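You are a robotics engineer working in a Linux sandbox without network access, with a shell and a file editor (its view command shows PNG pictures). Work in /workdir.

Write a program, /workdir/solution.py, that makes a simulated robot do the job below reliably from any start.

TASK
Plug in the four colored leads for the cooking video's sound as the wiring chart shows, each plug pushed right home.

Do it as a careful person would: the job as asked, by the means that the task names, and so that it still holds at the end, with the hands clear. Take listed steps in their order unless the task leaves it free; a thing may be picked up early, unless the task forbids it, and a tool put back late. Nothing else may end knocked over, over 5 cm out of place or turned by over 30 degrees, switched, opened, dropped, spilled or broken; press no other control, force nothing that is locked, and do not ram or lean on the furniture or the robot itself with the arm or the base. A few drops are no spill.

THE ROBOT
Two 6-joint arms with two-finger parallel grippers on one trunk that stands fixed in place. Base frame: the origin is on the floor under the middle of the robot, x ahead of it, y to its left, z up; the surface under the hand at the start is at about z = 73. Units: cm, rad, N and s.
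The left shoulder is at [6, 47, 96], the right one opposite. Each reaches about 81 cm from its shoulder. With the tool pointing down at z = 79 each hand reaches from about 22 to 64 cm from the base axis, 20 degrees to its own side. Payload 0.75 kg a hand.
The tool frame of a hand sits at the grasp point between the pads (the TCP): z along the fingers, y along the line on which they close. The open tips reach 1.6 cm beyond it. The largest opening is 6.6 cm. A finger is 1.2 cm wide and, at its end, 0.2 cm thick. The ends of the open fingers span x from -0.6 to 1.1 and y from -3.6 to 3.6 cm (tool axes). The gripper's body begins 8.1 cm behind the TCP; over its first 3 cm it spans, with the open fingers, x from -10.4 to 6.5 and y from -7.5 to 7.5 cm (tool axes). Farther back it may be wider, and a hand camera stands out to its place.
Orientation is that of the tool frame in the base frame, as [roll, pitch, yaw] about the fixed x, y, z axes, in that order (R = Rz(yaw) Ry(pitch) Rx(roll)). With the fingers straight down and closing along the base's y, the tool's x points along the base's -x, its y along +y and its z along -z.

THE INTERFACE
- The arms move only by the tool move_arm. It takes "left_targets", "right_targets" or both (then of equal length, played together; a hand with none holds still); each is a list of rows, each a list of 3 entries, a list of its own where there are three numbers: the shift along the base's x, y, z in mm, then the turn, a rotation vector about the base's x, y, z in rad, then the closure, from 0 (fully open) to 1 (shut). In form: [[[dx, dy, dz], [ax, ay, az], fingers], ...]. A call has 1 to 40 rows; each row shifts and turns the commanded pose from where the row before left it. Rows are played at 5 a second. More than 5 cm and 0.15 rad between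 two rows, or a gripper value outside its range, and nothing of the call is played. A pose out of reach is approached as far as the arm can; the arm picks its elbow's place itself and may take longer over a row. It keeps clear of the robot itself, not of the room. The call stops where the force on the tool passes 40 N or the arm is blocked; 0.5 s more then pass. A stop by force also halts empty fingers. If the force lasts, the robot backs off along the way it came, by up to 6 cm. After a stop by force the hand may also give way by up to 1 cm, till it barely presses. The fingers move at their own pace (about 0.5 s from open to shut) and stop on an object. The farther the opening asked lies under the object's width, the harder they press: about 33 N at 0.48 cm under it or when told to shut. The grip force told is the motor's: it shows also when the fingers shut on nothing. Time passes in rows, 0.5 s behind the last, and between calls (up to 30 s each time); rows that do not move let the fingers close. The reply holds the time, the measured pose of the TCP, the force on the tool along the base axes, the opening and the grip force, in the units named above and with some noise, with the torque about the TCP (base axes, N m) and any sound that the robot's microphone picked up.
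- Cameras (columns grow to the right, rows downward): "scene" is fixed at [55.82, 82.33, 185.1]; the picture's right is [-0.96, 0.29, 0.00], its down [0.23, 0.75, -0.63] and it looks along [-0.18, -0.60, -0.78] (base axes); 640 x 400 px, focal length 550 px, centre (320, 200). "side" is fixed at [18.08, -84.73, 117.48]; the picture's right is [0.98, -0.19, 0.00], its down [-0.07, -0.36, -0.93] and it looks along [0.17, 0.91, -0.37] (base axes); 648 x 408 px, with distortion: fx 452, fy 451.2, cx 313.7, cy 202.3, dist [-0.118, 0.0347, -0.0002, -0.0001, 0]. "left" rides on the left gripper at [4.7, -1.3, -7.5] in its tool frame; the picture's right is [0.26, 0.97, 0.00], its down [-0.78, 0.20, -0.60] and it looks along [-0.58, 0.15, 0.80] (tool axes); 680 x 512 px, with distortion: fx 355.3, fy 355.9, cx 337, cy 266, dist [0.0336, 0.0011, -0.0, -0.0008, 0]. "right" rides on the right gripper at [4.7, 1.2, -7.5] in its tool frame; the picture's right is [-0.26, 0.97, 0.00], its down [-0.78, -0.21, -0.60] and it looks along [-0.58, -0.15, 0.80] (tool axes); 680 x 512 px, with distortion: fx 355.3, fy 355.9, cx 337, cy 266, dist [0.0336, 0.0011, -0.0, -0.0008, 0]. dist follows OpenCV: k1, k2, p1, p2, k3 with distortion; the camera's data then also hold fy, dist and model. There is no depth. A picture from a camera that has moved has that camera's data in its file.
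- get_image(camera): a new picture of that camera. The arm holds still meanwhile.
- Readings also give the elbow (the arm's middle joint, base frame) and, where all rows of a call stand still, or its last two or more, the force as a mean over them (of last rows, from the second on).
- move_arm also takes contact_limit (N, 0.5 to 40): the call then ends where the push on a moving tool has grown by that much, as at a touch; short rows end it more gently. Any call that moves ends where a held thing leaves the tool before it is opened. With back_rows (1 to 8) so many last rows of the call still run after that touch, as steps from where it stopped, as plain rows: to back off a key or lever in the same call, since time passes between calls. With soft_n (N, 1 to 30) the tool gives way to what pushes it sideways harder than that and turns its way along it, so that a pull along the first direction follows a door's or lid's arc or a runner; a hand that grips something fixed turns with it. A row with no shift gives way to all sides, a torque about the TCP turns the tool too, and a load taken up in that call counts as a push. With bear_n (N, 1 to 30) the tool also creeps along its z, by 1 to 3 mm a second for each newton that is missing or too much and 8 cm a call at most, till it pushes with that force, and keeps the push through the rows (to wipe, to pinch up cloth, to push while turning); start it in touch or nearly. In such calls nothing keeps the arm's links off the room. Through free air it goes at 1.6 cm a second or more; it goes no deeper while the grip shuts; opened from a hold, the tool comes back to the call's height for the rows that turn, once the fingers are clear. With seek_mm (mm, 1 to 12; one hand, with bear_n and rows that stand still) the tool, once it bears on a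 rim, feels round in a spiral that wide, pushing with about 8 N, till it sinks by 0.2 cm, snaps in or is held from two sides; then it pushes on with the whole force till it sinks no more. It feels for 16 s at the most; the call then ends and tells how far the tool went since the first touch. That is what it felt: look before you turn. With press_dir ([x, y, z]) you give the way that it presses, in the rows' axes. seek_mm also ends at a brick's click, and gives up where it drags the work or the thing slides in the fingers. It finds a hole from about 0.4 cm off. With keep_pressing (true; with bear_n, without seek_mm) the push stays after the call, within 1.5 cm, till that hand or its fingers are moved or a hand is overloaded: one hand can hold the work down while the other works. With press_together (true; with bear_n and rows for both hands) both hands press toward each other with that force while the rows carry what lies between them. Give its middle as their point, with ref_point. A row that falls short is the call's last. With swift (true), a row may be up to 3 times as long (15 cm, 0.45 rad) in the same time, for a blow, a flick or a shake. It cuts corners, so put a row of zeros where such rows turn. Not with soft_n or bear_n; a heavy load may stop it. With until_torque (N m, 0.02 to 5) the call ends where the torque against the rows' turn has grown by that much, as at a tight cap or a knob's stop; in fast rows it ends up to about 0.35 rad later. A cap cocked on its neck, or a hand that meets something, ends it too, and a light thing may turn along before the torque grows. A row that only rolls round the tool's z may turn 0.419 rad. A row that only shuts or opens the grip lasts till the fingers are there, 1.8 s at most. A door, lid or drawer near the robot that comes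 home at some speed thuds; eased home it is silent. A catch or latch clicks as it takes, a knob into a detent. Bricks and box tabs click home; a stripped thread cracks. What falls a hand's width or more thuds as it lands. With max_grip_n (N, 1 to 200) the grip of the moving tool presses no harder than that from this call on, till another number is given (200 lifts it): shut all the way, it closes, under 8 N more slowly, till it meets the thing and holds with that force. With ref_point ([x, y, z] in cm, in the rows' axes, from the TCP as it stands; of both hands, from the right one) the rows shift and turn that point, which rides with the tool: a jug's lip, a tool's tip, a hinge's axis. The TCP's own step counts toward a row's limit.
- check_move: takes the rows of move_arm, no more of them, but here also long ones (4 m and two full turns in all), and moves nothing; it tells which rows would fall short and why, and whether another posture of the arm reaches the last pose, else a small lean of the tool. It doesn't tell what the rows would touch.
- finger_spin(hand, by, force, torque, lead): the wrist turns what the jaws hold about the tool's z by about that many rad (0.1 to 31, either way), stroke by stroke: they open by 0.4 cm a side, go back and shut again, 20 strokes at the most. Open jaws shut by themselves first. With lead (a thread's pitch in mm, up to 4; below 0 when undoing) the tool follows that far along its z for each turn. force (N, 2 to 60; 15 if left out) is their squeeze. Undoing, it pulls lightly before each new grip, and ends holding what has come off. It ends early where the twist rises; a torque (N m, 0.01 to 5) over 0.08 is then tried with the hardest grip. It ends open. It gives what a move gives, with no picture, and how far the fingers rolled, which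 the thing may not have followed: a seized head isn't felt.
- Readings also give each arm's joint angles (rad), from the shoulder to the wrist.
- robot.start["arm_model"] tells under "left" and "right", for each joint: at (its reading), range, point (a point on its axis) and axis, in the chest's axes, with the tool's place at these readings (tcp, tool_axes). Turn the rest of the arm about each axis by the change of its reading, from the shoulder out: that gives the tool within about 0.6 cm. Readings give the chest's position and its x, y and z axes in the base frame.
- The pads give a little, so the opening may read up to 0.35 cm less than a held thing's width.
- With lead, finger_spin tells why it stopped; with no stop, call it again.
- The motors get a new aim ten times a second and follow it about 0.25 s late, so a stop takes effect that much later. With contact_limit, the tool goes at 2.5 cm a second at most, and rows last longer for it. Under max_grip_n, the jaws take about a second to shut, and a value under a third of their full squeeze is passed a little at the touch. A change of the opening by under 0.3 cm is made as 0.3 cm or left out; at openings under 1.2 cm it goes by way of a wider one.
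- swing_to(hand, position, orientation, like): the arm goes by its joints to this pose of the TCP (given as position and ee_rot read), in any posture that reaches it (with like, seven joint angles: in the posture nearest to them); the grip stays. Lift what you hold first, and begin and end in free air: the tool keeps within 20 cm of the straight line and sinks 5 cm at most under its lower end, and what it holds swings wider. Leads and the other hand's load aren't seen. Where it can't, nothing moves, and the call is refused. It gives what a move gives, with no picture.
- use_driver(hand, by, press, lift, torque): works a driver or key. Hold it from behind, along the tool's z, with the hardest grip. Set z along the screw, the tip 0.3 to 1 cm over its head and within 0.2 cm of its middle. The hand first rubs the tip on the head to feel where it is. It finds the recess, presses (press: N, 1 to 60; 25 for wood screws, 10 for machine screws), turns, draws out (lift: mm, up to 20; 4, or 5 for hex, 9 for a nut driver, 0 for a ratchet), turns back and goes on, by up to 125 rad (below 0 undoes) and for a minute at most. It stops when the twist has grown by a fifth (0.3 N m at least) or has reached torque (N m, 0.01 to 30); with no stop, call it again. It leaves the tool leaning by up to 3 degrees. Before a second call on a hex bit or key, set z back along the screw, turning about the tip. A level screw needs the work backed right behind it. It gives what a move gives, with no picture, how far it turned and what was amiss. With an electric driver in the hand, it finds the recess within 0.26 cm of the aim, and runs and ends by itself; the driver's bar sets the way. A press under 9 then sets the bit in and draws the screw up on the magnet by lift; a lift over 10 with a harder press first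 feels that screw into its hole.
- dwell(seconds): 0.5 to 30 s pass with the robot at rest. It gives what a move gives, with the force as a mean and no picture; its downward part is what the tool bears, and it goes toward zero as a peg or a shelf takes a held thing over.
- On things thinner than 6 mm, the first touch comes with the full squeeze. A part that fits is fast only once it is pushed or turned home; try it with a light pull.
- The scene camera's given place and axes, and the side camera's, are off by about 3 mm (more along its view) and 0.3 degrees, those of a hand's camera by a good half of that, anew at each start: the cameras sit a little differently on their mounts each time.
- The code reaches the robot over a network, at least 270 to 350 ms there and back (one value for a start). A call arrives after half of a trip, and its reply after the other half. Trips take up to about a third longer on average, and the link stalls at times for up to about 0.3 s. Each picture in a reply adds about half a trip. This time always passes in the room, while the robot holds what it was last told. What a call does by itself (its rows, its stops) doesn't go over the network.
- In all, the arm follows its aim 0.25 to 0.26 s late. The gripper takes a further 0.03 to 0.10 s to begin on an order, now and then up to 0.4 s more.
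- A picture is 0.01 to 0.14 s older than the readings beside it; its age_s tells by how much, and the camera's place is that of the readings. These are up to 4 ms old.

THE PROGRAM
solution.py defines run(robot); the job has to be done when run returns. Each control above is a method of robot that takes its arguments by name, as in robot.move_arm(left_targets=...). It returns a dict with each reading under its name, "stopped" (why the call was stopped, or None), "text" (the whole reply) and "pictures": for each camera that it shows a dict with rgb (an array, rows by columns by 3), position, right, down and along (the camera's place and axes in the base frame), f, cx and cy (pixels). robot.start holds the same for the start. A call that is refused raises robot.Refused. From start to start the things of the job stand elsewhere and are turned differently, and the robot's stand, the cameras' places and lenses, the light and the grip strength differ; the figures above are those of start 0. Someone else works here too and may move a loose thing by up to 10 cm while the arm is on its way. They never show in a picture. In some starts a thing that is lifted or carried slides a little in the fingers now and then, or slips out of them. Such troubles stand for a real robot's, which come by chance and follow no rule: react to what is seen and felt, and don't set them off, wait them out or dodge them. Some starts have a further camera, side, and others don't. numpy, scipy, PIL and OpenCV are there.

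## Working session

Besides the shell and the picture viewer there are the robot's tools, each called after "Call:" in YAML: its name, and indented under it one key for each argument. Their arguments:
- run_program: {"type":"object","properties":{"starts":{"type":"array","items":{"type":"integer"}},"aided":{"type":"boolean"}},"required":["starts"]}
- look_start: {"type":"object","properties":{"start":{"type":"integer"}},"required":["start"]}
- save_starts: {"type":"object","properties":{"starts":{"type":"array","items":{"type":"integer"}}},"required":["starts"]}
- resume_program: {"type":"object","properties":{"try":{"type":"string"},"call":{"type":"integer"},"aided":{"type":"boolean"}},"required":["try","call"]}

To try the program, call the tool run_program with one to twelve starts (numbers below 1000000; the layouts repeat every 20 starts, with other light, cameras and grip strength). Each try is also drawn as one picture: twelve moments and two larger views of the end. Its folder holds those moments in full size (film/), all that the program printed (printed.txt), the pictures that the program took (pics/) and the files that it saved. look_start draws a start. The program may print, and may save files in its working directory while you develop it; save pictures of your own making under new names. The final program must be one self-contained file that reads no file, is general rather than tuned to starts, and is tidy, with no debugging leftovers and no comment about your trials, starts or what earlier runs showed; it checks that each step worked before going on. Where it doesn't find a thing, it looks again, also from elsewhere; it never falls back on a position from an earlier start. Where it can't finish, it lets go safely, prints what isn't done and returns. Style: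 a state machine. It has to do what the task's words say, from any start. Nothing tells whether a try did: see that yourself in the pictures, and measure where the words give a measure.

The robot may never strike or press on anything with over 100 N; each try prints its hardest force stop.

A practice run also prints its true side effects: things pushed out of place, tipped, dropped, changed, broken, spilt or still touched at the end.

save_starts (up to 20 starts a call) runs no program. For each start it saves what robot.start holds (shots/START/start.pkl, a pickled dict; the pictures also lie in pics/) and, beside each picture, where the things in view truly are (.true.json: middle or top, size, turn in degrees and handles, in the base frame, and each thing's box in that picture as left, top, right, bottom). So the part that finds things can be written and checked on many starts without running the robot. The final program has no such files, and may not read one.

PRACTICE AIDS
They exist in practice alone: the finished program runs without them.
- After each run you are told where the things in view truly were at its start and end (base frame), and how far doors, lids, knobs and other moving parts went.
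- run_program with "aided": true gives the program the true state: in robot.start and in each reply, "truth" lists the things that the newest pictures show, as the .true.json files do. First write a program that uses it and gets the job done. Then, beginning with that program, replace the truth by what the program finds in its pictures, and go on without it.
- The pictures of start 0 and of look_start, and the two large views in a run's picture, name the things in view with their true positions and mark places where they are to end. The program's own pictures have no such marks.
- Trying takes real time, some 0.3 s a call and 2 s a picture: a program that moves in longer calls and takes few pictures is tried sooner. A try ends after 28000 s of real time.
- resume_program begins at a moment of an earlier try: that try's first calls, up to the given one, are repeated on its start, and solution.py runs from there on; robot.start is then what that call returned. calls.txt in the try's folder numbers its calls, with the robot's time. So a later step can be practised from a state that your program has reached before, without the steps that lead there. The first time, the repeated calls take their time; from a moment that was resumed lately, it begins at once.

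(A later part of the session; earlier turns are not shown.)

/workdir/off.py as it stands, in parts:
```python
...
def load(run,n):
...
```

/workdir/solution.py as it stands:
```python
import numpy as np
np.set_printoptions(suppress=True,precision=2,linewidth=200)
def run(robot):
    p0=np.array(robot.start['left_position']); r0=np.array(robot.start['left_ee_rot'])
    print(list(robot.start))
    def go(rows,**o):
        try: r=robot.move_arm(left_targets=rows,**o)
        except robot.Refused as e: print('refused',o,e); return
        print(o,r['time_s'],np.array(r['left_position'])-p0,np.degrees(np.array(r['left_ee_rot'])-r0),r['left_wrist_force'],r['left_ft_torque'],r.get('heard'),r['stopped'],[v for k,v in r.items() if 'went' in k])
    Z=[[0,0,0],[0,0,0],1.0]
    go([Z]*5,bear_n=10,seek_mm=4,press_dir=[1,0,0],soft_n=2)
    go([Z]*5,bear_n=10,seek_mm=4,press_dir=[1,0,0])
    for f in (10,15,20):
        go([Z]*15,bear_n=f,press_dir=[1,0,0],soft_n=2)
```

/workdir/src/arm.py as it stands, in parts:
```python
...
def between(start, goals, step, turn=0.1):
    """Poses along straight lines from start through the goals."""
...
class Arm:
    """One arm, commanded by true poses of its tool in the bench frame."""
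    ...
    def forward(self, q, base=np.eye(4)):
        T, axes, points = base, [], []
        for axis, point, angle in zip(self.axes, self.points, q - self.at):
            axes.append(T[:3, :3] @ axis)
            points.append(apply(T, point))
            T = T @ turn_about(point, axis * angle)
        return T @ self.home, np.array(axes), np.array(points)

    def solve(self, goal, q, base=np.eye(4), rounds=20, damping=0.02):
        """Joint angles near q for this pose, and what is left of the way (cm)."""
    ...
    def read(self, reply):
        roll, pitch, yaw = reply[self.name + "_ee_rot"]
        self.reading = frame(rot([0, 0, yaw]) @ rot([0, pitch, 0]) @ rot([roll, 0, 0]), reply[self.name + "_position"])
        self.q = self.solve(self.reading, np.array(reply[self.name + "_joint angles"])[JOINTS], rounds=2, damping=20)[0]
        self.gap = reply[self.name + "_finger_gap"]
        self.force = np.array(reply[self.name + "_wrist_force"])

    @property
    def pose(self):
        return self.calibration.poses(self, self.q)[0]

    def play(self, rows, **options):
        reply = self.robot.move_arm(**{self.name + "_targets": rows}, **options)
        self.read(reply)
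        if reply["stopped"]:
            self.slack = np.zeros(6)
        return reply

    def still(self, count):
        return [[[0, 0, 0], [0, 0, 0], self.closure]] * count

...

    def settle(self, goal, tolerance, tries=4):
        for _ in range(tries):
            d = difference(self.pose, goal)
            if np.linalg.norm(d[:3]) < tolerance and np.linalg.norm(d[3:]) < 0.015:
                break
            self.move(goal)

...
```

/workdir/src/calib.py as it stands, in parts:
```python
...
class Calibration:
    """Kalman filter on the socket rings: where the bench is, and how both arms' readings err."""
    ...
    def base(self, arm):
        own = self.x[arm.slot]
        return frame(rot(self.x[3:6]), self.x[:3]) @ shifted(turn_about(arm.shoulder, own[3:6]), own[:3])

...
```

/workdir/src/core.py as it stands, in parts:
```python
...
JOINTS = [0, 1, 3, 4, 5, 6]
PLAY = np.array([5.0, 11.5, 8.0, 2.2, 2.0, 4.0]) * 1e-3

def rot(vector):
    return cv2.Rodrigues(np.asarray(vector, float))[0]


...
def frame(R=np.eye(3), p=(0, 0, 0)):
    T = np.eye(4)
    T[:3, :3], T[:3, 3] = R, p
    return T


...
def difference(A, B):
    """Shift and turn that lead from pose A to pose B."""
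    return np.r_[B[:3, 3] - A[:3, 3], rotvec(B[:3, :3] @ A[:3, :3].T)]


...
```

Call:
resume_program:
  try: "runs/006_start0"
  call: 121

```text
start 0: the program ran to its end; ended at 282 s after 5 calls; force stops 3, the hardest at 41 N; side effects: av blue lead b is still touched; picture: runs/007_start0/film.png
truly, at the start (base frame, cm): red lead middle [24.9, 27.4, 73.1]; red plug middle [36.7, 32.1, 73.7], turned -86.0 degrees; red plug middle [37.2, 24.1, 73.7], turned -86.0 degrees; blue lead middle [29.2, 7.8, 73.4]; blue plug middle [42.0, 14.8, 73.7], turned -77.0 degrees; blue plug middle [40.4, 5.7, 73.8], turned -80.0 degrees; green lead middle [33.5, -5.4, 73.3]; green plug middle [45.5, -6.2, 73.6], turned -112.0 degrees; green plug middle [42.3, -13.5, 73.6], turned -113.0 degrees; yellow lead middle [27.8, -23.8, 73.2]; yellow plug middle [39.0, -27.6, 73.6], turned -128.0 degrees; yellow plug middle [34.1, -33.8, 73.6], turned -128.0 degrees; mixer line knob middle [57.0, 0.9, 81.4], turned to 0.0 degrees (shut 0.0, open 270.0); mixer phones knob middle [57.0, 4.9, 81.4], turned to 0.0 degrees (shut 0.0, open 270.0); second mixer knob middle [57.0, 8.8, 81.4], turned to 0.0 degrees (shut 0.0, open 270.0); first mixer knob middle [57.0, 12.8, 81.4], turned to 0.0 degrees (shut 0.0, open 270.0)
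truly, at the end (base frame, cm): red lead middle [40.6, 24.1, 74.7]; red plug middle [52.3, 35.0, 77.6], turned -90.0 degrees; red plug middle [52.2, 14.0, 77.6], turned -90.0 degrees; blue lead middle [40.3, 17.2, 74.8]; blue plug middle [52.3, 24.0, 77.6], turned -90.0 degrees; blue plug middle [52.3, 9.0, 77.6], turned -90.0 degrees; green lead middle [33.5, -5.4, 73.3]; green plug middle [45.5, -6.2, 73.6], turned -112.0 degrees; green plug middle [42.3, -13.5, 73.6], turned -113.0 degrees; yellow lead middle [27.8, -23.8, 73.2]; yellow plug middle [39.0, -27.6, 73.6], turned -128.0 degrees; yellow plug middle [34.1, -33.8, 73.6], turned -128.0 degrees; second mixer knob middle [57.0, 8.8, 81.4], turned to 0.0 degrees (shut 0.0, open 270.0); first mixer knob middle [57.0, 12.8, 81.4], turned to 0.0 degrees (shut 0.0, open 270.0); mixer phones knob middle [57.0, 4.9, 81.4], turned to 0.0 degrees (shut 0.0, open 270.0); mixer line knob middle [57.0, 0.9, 81.4], turned to 0.0 degrees (shut 0.0, open 270.0)
truly, parts that move: mixer line knob turns from 0 (shut) to 270 (open) degrees: 0 at the start, 0 to 0 on the way, 0 at the end; mixer phones knob turns from 0 (shut) to 270 (open) degrees: 0 at the start, 0 to 0 on the way, 0 at the end; second mixer knob turns from 0 (shut) to 270 (open) degrees: 0 at the start, 0 to 0 on the way, 0 at the end; first mixer knob turns from 0 (shut) to 270 (open) degrees: 0 at the start, 0 to 0 on the way, 0 at the end
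['stopped', 'text', 'time_s', 'left_position', 'left_ee_rot', 'left_wrist_force', 'left_ft_torque', 'left_finger_gap', 'left_grip_force', 'left_joint angles', 'left_elbow', 'right_position', 'right_ee_rot', 'right_wrist_force', 'right_ft_torque', 'right_finger_gap', 'right_grip_force', 'right_joint angles', 'right_elbow', "left joints allow a turn about the tool's z of", 'chest position', 'chest axes', 'stops so far', 'pictures', 'arm_model']
{'bear_n': 10, 'seek_mm': 4, 'press_dir': [1, 0, 0], 'soft_n': 2} 253.1 [ 2.21 -0.16 -0.07] [-1.43 -0.69 -0.92] [-0.5, -2.0, 3.4] [-0.01, -0.14, -0.02] None stopped in row 5 (left hand): it sank and bears again, or is held from two sides; the commanded pose is now the measured one [[0.62, -0.02, -0.06]]
{'bear_n': 10, 'seek_mm': 4, 'press_dir': [1, 0, 0]} 270.7 [ 2.47 -0.16 -0.15] [-2.64 -2.12 -1.03] [-10.5, 3.0, 9.0] [0.39, 0.16, 0.47] None None [[0.21, -0.01, -0.1]]
{'bear_n': 10, 'press_dir': [1, 0, 0], 'soft_n': 2} 274.6 [ 2.48 -0.09 -0.14] [-2.41 -2.52 -2.23] [-16.9, 7.3, 3.0] [0.1, -0.06, 0.28] None None []
{'bear_n': 15, 'press_dir': [1, 0, 0], 'soft_n': 2} 278.5 [ 2.63 -0.04 -0.16] [-2.41 -3.21 -3.09] [-23.2, 10.5, 5.0] [0.09, -0.13, 0.36] None None []
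{'bear_n': 20, 'press_dir': [1, 0, 0], 'soft_n': 2} 282.3 [ 3.64  0.02 -0.11] [-2.01 -3.9  -3.32] [-20.3, 3.9, 4.0] [0.38, 0.13, 0.48] snap None []
```

```bash
cd /workdir && cat src/core.py src/vision.py src/calib.py src/arm.py > solution.py && cat >> solution.py <<'E'
np.set_printoptions(suppress=True,precision=2,linewidth=200)
def run(robot):
    robot.start['pictures']=robot.get_image(camera='left')['pictures']
    a=Arm(robot,'left',Calibration()); a.closure=1.0
    cmd=a.reading.copy(); X=[];Y=[]
    rng=np.random.default_rng(0)
    c0=cmd.copy()
    for k in range(24):
        d=rng.normal(size=6)*[.25,.25,.25,.025,.025,.025]
        g=frame(rot(d[3:])@c0[:3,:3],c0[:3,3]+d[:3]); s=difference(cmd,g); cmd=g
        r=a.play([[list(s[:3]*10),list(s[3:]),1.0]]+a.still(3))
        if r['stopped']: print(r['stopped']); break
        qc=a.solve(cmd,a.q)[0]; T,ax,pt=a.forward(a.q)
        J=np.r_[np.cross(ax,T[:3,3]-pt).T/100,ax.T]
        X.append(qc-a.q); Y.append(-J.T@np.r_[a.force,r['left_ft_torque']])
    X,Y=np.array(X),np.array(Y)
    for j in range(6):
        p=np.polyfit(X[:,j],Y[:,j],1); print(j,p,np.std(Y[:,j]-np.polyval(p,X[:,j])).round(3),np.std(Y[:,j]).round(2))
    print(a.q,J)
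E
```

```text
(no output)
```

Call:
resume_program:
  try: "runs/006_start0"
  call: 122

```text
start 0: the program ran to its end; ended at 295 s after 25 calls; force stops 0; side effects: av blue lead b is still touched; picture: runs/008_start0/film.png
truly, at the start (base frame, cm): red lead middle [24.9, 27.4, 73.1]; red plug middle [36.7, 32.1, 73.7], turned -86.0 degrees; red plug middle [37.2, 24.1, 73.7], turned -86.0 degrees; blue lead middle [29.2, 7.8, 73.4]; blue plug middle [42.0, 14.8, 73.7], turned -77.0 degrees; blue plug middle [40.4, 5.7, 73.8], turned -80.0 degrees; green lead middle [33.5, -5.4, 73.3]; green plug middle [45.5, -6.2, 73.6], turned -112.0 degrees; green plug middle [42.3, -13.5, 73.6], turned -113.0 degrees; yellow lead middle [27.8, -23.8, 73.2]; yellow plug middle [39.0, -27.6, 73.6], turned -128.0 degrees; yellow plug middle [34.1, -33.8, 73.6], turned -128.0 degrees; mixer line knob middle [57.0, 0.9, 81.4], turned to 0.0 degrees (shut 0.0, open 270.0); mixer phones knob middle [57.0, 4.9, 81.4], turned to 0.0 degrees (shut 0.0, open 270.0); second mixer knob middle [57.0, 8.8, 81.4], turned to 0.0 degrees (shut 0.0, open 270.0); first mixer knob middle [57.0, 12.8, 81.4], turned to 0.0 degrees (shut 0.0, open 270.0)
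truly, at the end (base frame, cm): red lead middle [40.6, 24.1, 74.7]; red plug middle [52.3, 35.0, 77.6], turned -90.0 degrees; red plug middle [52.2, 14.0, 77.6], turned -90.0 degrees; blue lead middle [39.7, 17.2, 74.8]; blue plug middle [52.3, 24.0, 77.6], turned -90.0 degrees; blue plug middle [51.0, 9.0, 77.6], turned -90.0 degrees; green lead middle [33.5, -5.4, 73.3]; green plug middle [45.5, -6.2, 73.6], turned -112.0 degrees; green plug middle [42.3, -13.5, 73.6], turned -113.0 degrees; yellow lead middle [27.8, -23.8, 73.2]; yellow plug middle [39.0, -27.6, 73.6], turned -128.0 degrees; yellow plug middle [34.1, -33.8, 73.6], turned -128.0 degrees; second mixer knob middle [57.0, 8.8, 81.4], turned to 0.0 degrees (shut 0.0, open 270.0); first mixer knob middle [57.0, 12.8, 81.4], turned to 0.0 degrees (shut 0.0, open 270.0); mixer phones knob middle [57.0, 4.9, 81.4], turned to 0.0 degrees (shut 0.0, open 270.0); mixer line knob middle [57.0, 0.9, 81.4], turned to 0.0 degrees (shut 0.0, open 270.0)
truly, parts that move: mixer line knob turns from 0 (shut) to 270 (open) degrees: 0 at the start, 0 to 0 on the way, 0 at the end; mixer phones knob turns from 0 (shut) to 270 (open) degrees: 0 at the start, 0 to 0 on the way, 0 at the end; second mixer knob turns from 0 (shut) to 270 (open) degrees: 0 at the start, 0 to 0 on the way, 0 at the end; first mixer knob turns from 0 (shut) to 270 (open) degrees: 0 at the start, 0 to 0 on the way, 0 at the end
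0 [107.9    0.03] 0.606 0.85
1 [-148.43    0.41] 1.91 2.04
2 [201.33   0.6 ] 1.164 2.19
3 [15.09  0.01] 0.224 0.25
4 [-7.59 -0.02] 1.073 1.08
5 [10.    0.05] 0.108 0.13
[ 0.85  0.84  1.26 -0.51  0.84  1.09] [[-0.38 -0.11 -0.22 -0.12 -0.07 -0.  ]
 [-0.43  0.13  0.25 -0.06  0.18  0.  ]
 [-0.   -0.57 -0.31 -0.06 -0.03 -0.  ]
 [ 0.    0.75  0.75 -0.57  0.82 -0.44]
 [-0.    0.66  0.66  0.65  0.39 -0.04]
 [-1.    0.    0.    0.5   0.42  0.9 ]]
```

```bash
cd /workdir && cat src/core.py src/vision.py src/calib.py src/arm.py > solution.py && cat >> solution.py <<'E'
import pickle
def run(robot):
    robot.start['pictures']=robot.get_image(camera='left')['pictures']
    a=Arm(robot,'left',Calibration()); a.closure=1.0
    cmd=a.reading.copy(); L=[]
    q0=a.q.copy()
    for j in range(6):
      for amp in (.5,1,0,-.5,-1,0):
        q=q0.copy(); q[j]+=amp*[.02,.025,.03,.08,.06,.1][j]
        g=a.forward(q)[0]; s=difference(cmd,g); cmd=g
        r=a.play([[list(s[:3]*10),list(s[3:]),1.0]]+a.still(3))
        T,ax,pt=a.forward(a.q)
        J=np.r_[np.cross(ax,T[:3,3]-pt).T/100,ax.T]
        L.append((q,a.q,J,np.r_[a.force,r['left_ft_torque']],r['stopped']))
        if r['stopped']: cmd=a.reading.copy()
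    pickle.dump(L,open('k.pkl','wb'))
E
```

```text
(no output)
```

Call:
resume_program:
  try: "runs/006_start0"
  call: 122

```text
start 0: the program ran to its end; ended at 315 s after 37 calls; force stops 0; side effects: av blue lead b is still touched; picture: runs/009_start0/film.png
truly, at the start (base frame, cm): red lead middle [24.9, 27.4, 73.1]; red plug middle [36.7, 32.1, 73.7], turned -86.0 degrees; red plug middle [37.2, 24.1, 73.7], turned -86.0 degrees; blue lead middle [29.2, 7.8, 73.4]; blue plug middle [42.0, 14.8, 73.7], turned -77.0 degrees; blue plug middle [40.4, 5.7, 73.8], turned -80.0 degrees; green lead middle [33.5, -5.4, 73.3]; green plug middle [45.5, -6.2, 73.6], turned -112.0 degrees; green plug middle [42.3, -13.5, 73.6], turned -113.0 degrees; yellow lead middle [27.8, -23.8, 73.2]; yellow plug middle [39.0, -27.6, 73.6], turned -128.0 degrees; yellow plug middle [34.1, -33.8, 73.6], turned -128.0 degrees; mixer line knob middle [57.0, 0.9, 81.4], turned to 0.0 degrees (shut 0.0, open 270.0); mixer phones knob middle [57.0, 4.9, 81.4], turned to 0.0 degrees (shut 0.0, open 270.0); second mixer knob middle [57.0, 8.8, 81.4], turned to 0.0 degrees (shut 0.0, open 270.0); first mixer knob middle [57.0, 12.8, 81.4], turned to 0.0 degrees (shut 0.0, open 270.0)
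truly, at the end (base frame, cm): red lead middle [40.6, 24.1, 74.7]; red plug middle [52.3, 35.0, 77.6], turned -90.0 degrees; red plug middle [52.2, 14.0, 77.6], turned -90.0 degrees; blue lead middle [39.8, 17.2, 74.8]; blue plug middle [52.3, 24.0, 77.6], turned -90.0 degrees; blue plug middle [51.1, 9.0, 77.6], turned -89.0 degrees; green lead middle [33.5, -5.4, 73.3]; green plug middle [45.5, -6.2, 73.6], turned -112.0 degrees; green plug middle [42.3, -13.5, 73.6], turned -113.0 degrees; yellow lead middle [27.8, -23.8, 73.2]; yellow plug middle [39.0, -27.6, 73.6], turned -128.0 degrees; yellow plug middle [34.1, -33.8, 73.6], turned -128.0 degrees; second mixer knob middle [57.0, 8.8, 81.4], turned to 0.0 degrees (shut 0.0, open 270.0); first mixer knob middle [57.0, 12.8, 81.4], turned to 0.0 degrees (shut 0.0, open 270.0); mixer phones knob middle [57.0, 4.9, 81.4], turned to 0.0 degrees (shut 0.0, open 270.0); mixer line knob middle [57.0, 0.9, 81.4], turned to 0.0 degrees (shut 0.0, open 270.0)
truly, parts that move: mixer line knob turns from 0 (shut) to 270 (open) degrees: 0 at the start, 0 to 0 on the way, 0 at the end; mixer phones knob turns from 0 (shut) to 270 (open) degrees: 0 at the start, 0 to 0 on the way, 0 at the end; second mixer knob turns from 0 (shut) to 270 (open) degrees: 0 at the start, 0 to 0 on the way, 0 at the end; first mixer knob turns from 0 (shut) to 270 (open) degrees: 0 at the start, 0 to 0 on the way, 0 at the end
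```

```bash
cd /workdir && python3 - <<'E'
import pickle,numpy as np,glob
np.set_printoptions(suppress=True,precision=2,linewidth=220)
L=pickle.load(open(sorted(glob.glob('runs/*/k.pkl'))[-1],'rb'))
for qc,q,J,w,s in L: print(np.round((qc-q)*1000).astype(int),w,-J.T@w,'S' if s else '')
E
```

```text
[10  0  0  0  0  0] [ 0.9   0.6   1.1   0.   -0.03 -0.04] [0.57 0.68 0.41 0.25 0.02 0.03] 
[20  1 -1  0  0  0] [ 1.7   2.1   0.3  -0.05  0.   -0.03] [ 1.54  0.13 -0.02  0.33 -0.2   0.  ] 
[ 0  1 -1  0  0  0] [-0.9   1.8   0.9   0.03 -0.06 -0.03] [ 0.41  0.2  -0.34  0.12 -0.36  0.04] 
[-10   1  -1   0   0   0] [-1.1  -2.6   0.6   0.16 -0.1  -0.02] [-1.58  0.5   0.54 -0.08  0.33  0.09] 
[-20   1  -2  -1   1  -1] [-0.5  -4.2   2.2   0.13 -0.09 -0.04] [-2.06  1.71  1.58 -0.02  0.74  0.09] 
[ 0  1 -1  1  0 -2] [ 0.5  -1.2  -0.8  -0.04  0.07 -0.05] [-0.38 -0.27  0.14 -0.1   0.26  0.03] 
[ 0 13 -1  1  0 -2] [-2.4   1.5   4.5   0.08  0.01  0.01] [-0.26  2.07  0.46  0.11 -0.39  0.03] 
[-2 24 -2  9  0 -6] [-5.7   4.1   9.7  -0.1  -0.07 -0.05] [-0.46  4.55  0.93  0.18 -0.76 -0.  ] 
[-1  0  0  4 -2 -3] [0.2  0.2  1.1  0.07 0.05 0.01] [ 0.17  0.55  0.25  0.11 -0.07  0.02] 
[ -1 -12   0   1  -1  -1] [ 0.   -0.9  -1.7   0.1   0.01  0.02] [-0.37 -0.95 -0.39 -0.12  0.02  0.03] 
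[  0 -25   2  -2  -4  -2] [ 0.5   1.1  -6.1  -0.06  0.1  -0.12] [ 0.55 -3.62 -2.1  -0.3  -0.28  0.08] 
[ 0  1 -2  1  0 -2] [-0.4  -0.3   0.9   0.14 -0.05  0.03] [-0.25  0.44  0.2   0.09 -0.06  0.03] 
[-1  4  5  9  9 -2] [ 3.4  -2.7   0.9  -0.08 -0.25 -0.07] [0.07 1.48 1.91 0.46 0.96 0.02] 
[-1  6 15 13 13 -3] [ 9.2  -9.    2.1   0.    0.03 -0.11] [-0.48  3.39  4.86  0.76  2.41  0.1 ] 
[ 0  2 -4  0  3 -1] [-3.6   5.3  -2.   -0.07  0.06 -0.07] [ 0.85 -2.23 -2.7  -0.29 -1.23  0.03] 
[ 0 -2 -9 -5 -8  0] [-1.8   0.6   0.5   0.22  0.11  0.14] [-0.29 -0.23 -0.62 -0.16 -0.51 -0.02] 
[  0  -4 -19  -9 -14   2] [-11.7   12.1   -1.9   -0.01   0.05  -0.08] [ 0.67 -3.99 -6.1  -0.81 -3.13  0.07] 
[ 0 -2  5 -1 -7 -2] [ 1.8  -3.1   3.2   0.15 -0.11  0.17] [-0.48  2.41  2.11  0.31  0.64 -0.09] 
[ 7  2  1 13  2  4] [ 5.9  -4.6   2.7   0.13 -0.23 -0.1 ] [0.17 2.87 3.32 0.86 1.41 0.14] 
[15  4  3 21  6  6] [ 3.9   1.6   1.    0.1  -0.36 -0.3 ] [1.9  0.99 0.95 1.06 0.26 0.31] 
[  3   0   0 -13  -3   2] [-2.    2.3  -0.6  -0.08  0.29  0.05] [ 0.28 -1.   -1.32 -0.4  -0.66 -0.07] 
[ -5  -1  -3 -19  -5  -3] [-2.4  -1.   -1.   -0.01  0.41  0.17] [-1.19 -0.98 -0.84 -0.77 -0.23 -0.14] 
[-13  -2  -9 -26  -5  -3] [-5.7  -0.1   0.1   0.09  0.47  0.44] [-1.8  -0.94 -1.53 -1.17 -0.79 -0.32] 
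[-1  0  2  1 -5  3] [-3.5   2.6   1.2   0.04 -0.06 -0.02] [-0.24 -0.03 -1.01 -0.12 -0.7   0.03] 
[-1  1  2 -1 20  8] [ 4.3  -2.   -3.8  -0.17 -0.01 -0.25] [ 0.54 -1.32  0.36  0.2   0.83  0.15] 
[-5 -1  4  9 39  3] [11.7  -8.   -8.4  -0.29  0.09 -0.39] [ 0.64 -2.34  2.01  0.39  2.49  0.22] 
[-2  0 -2  4 -4 -4] [ 0.9  -3.4   3.3   0.15 -0.1   0.17] [-0.96  2.39  2.02  0.19  0.63 -0.09] 
[  0   4 -10   1 -21  -6] [-5.    2.1   6.4   0.32 -0.05  0.31] [-0.71  2.65  0.2  -0.02 -0.93 -0.14] 
[  3   6 -15  -4 -41  -6] [-13.     9.    10.7    0.57   0.02   0.33] [-0.77  3.09 -2.13 -0.22 -2.87 -0.04] 
[ 1  4 -7 -6  6  2] [-4.7   5.3  -1.   -0.09  0.1  -0.12] [ 0.37 -1.79 -2.64 -0.37 -1.27  0.07] 
[-1  2 -5  0  3 15] [-3.7   5.5   0.6  -0.02  0.08 -0.42] [ 0.54 -0.82 -2.01  0.06 -1.1   0.37] 
[-3  1 -3  3 -1 24] [-2.5   4.9  -1.9   0.01  0.   -0.76] [ 0.4  -2.01 -2.35  0.25 -0.82  0.68] 
[ -2   2  -4   4  -3 -12] [-3.4   3.1   1.   -0.04 -0.09  0.12] [ 0.16 -0.12 -1.1  -0.19 -0.77 -0.13] 
[ 1  2 -3 -8 -4 -7] [-5.1   4.3   1.7  -0.02 -0.17  0.37] [ 0.27 -0.02 -1.51 -0.34 -1.19 -0.35] 
[  2   2  -4  -8  -3 -19] [-2.5  -0.9   2.6   0.06  0.03  0.75] [-0.6   1.26  0.43 -0.55 -0.32 -0.65] 
[ 0  2 -5 -6  1 16] [-1.7   2.3  -0.5  -0.03  0.07 -0.14] [ 0.2  -0.8  -1.12 -0.09 -0.51  0.11] 
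```

```bash
cd /workdir && python3 - <<'E'
s=open('src/core.py').read()
s=s.replace("PLAY = np.array([5.0, 11.5, 8.0, 2.2, 2.0, 4.0]) * 1e-3","PLAY = np.array([5.0, 11.5, 8.0, 2.2, 2.0, 4.0]) * 1e-3  # rad by which friction lets each joint trail its aim\nSTIFFNESS = np.array([90.0, 165.0, 320.0, 43.0, 68.0, 30.0])  # N m per rad")
open('src/core.py','w').write(s)
s=open('src/arm.py').read()
s=s.replace('''        self.force = np.array(reply[self.name + "_wrist_force"])
''','''        self.wrench = np.r_[reply[self.name + "_wrist_force"], reply[self.name + "_ft_torque"]]
''')
s=s.replace('''    def settle(self''','''    def lead(self):
        """How far each joint's aim is ahead of it, by the torque of its motor."""
        T, axes, points = self.forward(self.q)
        return -np.c_[np.cross(axes, T[:3, 3] - points) / 100, axes] @ self.wrench / STIFFNESS

    def press(self, force, point):
        """Aim the joints so that they push along x at the point with this force (N), and load it in no other way."""
        _, axes, points = self.forward(self.q + self.calibration.x[self.slot][6:12], self.calibration.base(self))
        J = np.c_[np.cross(axes, point - points) / 100, axes]
        going = np.linalg.lstsq(J.T, np.eye(6)[0], rcond=None)[0]
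        lead = J[:, 0] * force / STIFFNESS + PLAY * np.clip(going, -1, 1) * np.sign(force)
        aims = [self.forward(self.q + self.lead())[0]]
        aims += between(aims[0], [self.forward(self.q + lead)[0]], 0.7, 0.03)
        steps = [difference(before, after) for before, after in zip(aims, aims[1:])]
        reply = self.play([[list(d[:3] * 10), list(d[3:]), self.closure] for d in steps[:36]] + self.still(3))
        self.slack = np.clip(self.lead(), -PLAY, PLAY)
        return reply

    def settle(self''')
open('src/arm.py','w').write(s)
E
cat src/core.py src/vision.py src/calib.py src/arm.py > solution.py && cat >> solution.py <<'E'
np.set_printoptions(suppress=True,precision=2,linewidth=200)
def run(robot):
    robot.start['pictures']=robot.get_image(camera='left')['pictures']
    a=Arm(robot,'left',Calibration()); a.closure=1.0
    a.play(a.still(3)); T0=a.pose
    for F in (8,8,12,12,16,16,20,20,24,28,32,36,0,0):
        r=a.press(F,a.pose[:3,3]+[2,0,-1.3])
        print(F,difference(T0,a.pose)*[1,1,1,57,57,57],a.wrench,r.get('heard'),r['stopped'])
E
```

```text
(no output)
```

Call:
resume_program:
  try: "runs/006_start0"
  call: 122

```text
start 0: the program ran to its end; ended at 287 s after 16 calls; force stops 0; side effects: av blue lead b is still touched; picture: runs/010_start0/film.png
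truly, at the start (base frame, cm): red lead middle [24.9, 27.4, 73.1]; red plug middle [36.7, 32.1, 73.7], turned -86.0 degrees; red plug middle [37.2, 24.1, 73.7], turned -86.0 degrees; blue lead middle [29.2, 7.8, 73.4]; blue plug middle [42.0, 14.8, 73.7], turned -77.0 degrees; blue plug middle [40.4, 5.7, 73.8], turned -80.0 degrees; green lead middle [33.5, -5.4, 73.3]; green plug middle [45.5, -6.2, 73.6], turned -112.0 degrees; green plug middle [42.3, -13.5, 73.6], turned -113.0 degrees; yellow lead middle [27.8, -23.8, 73.2]; yellow plug middle [39.0, -27.6, 73.6], turned -128.0 degrees; yellow plug middle [34.1, -33.8, 73.6], turned -128.0 degrees; mixer line knob middle [57.0, 0.9, 81.4], turned to 0.0 degrees (shut 0.0, open 270.0); mixer phones knob middle [57.0, 4.9, 81.4], turned to 0.0 degrees (shut 0.0, open 270.0); second mixer knob middle [57.0, 8.8, 81.4], turned to 0.0 degrees (shut 0.0, open 270.0); first mixer knob middle [57.0, 12.8, 81.4], turned to 0.0 degrees (shut 0.0, open 270.0)
truly, at the end (base frame, cm): red lead middle [40.6, 24.1, 74.7]; red plug middle [52.3, 35.0, 77.6], turned -90.0 degrees; red plug middle [52.2, 14.0, 77.6], turned -90.0 degrees; blue lead middle [40.3, 17.2, 74.8]; blue plug middle [52.3, 24.0, 77.6], turned -90.0 degrees; blue plug middle [52.3, 9.0, 77.6], turned -91.0 degrees; green lead middle [33.5, -5.4, 73.3]; green plug middle [45.5, -6.2, 73.6], turned -112.0 degrees; green plug middle [42.3, -13.5, 73.6], turned -113.0 degrees; yellow lead middle [27.8, -23.8, 73.2]; yellow plug middle [39.0, -27.6, 73.6], turned -128.0 degrees; yellow plug middle [34.1, -33.8, 73.6], turned -128.0 degrees; second mixer knob middle [57.0, 8.8, 81.4], turned to 0.0 degrees (shut 0.0, open 270.0); first mixer knob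 middle [57.0, 12.8, 81.4], turned to 0.0 degrees (shut 0.0, open 270.0); mixer phones knob middle [57.0, 4.9, 81.4], turned to 0.0 degrees (shut 0.0, open 270.0); mixer line knob middle [57.0, 0.9, 81.4], turned to 0.0 degrees (shut 0.0, open 270.0)
truly, parts that move: mixer line knob turns from 0 (shut) to 270 (open) degrees: 0 at the start, 0 to 0 on the way, 0 at the end; mixer phones knob turns from 0 (shut) to 270 (open) degrees: 0 at the start, 0 to 0 on the way, 0 at the end; second mixer knob turns from 0 (shut) to 270 (open) degrees: 0 at the start, 0 to 0 on the way, 0 at the end; first mixer knob turns from 0 (shut) to 270 (open) degrees: 0 at the start, 0 to 0 on the way, 0 at the end
8 [ 0.01  0.02  0.    0.05 -0.01 -0.25] [-12.4    5.2    1.7    0.     0.05   0.2 ] None None
8 [ 0.01  0.03  0.    0.26  0.09 -0.05] [-14.3    3.1    3.8   -0.08   0.04  -0.1 ] None None
12 [ 0.02  0.04  0.01  0.63  0.18 -0.15] [-15.     3.4    3.1   -0.11   0.05  -0.02] None None
12 [ 0.03  0.05  0.02  1.1   0.31 -0.04] [-17.8    4.2    3.    -0.12   0.03  -0.15] None None
16 [ 0.05  0.06  0.02  1.38  0.41 -0.2 ] [-17.9    1.4    3.    -0.05  -0.06  -0.11] None None
16 [ 0.06  0.06  0.02  1.78  0.49 -0.12] [-20.7    4.1    3.1   -0.22   0.12  -0.04] None None
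20 [ 0.09  0.07  0.02  2.1   0.57 -0.08] [-25.5    3.9    5.    -0.18   0.09  -0.05] None None
20 [0.1  0.07 0.03 2.36 0.62 0.16] [-20.9    1.3    3.2   -0.15   0.24  -0.19] None None
24 [ 0.2   0.06  0.03  3.02  0.89 -0.18] [ 1.9  -1.8   0.4  -0.03 -0.17  0.  ] None stopped in row 5 (left hand): the arm was blocked; the commanded pose is now the measured one
28 [ 0.69  0.1   0.09  3.58 -0.12 -1.25] [-30.7    6.5   -3.4    0.13   0.37   0.19] None None
32 [ 0.99  0.06  0.03  3.59 -0.63 -1.21] [ 4.5  -4.6   2.1   0.09 -0.07  0.14] snap stopped in row 4 (left hand): the arm was blocked; the commanded pose is now the measured one
36 [ 1.11  0.03  0.05  3.63 -1.07 -1.71] [ 0.7  -1.8   1.8   0.06 -0.16  0.06] None stopped in row 17 (left hand): the arm was blocked; the commanded pose is now the measured one
0 [ 1.1   0.03  0.06  3.63 -1.06 -1.71] [-1.3   1.3  -2.4  -0.04  0.1  -0.02] None None
0 [ 1.11  0.03  0.05  3.52 -1.15 -1.65] [ 3.1  -3.3   1.4   0.12 -0.07  0.14] None None
```

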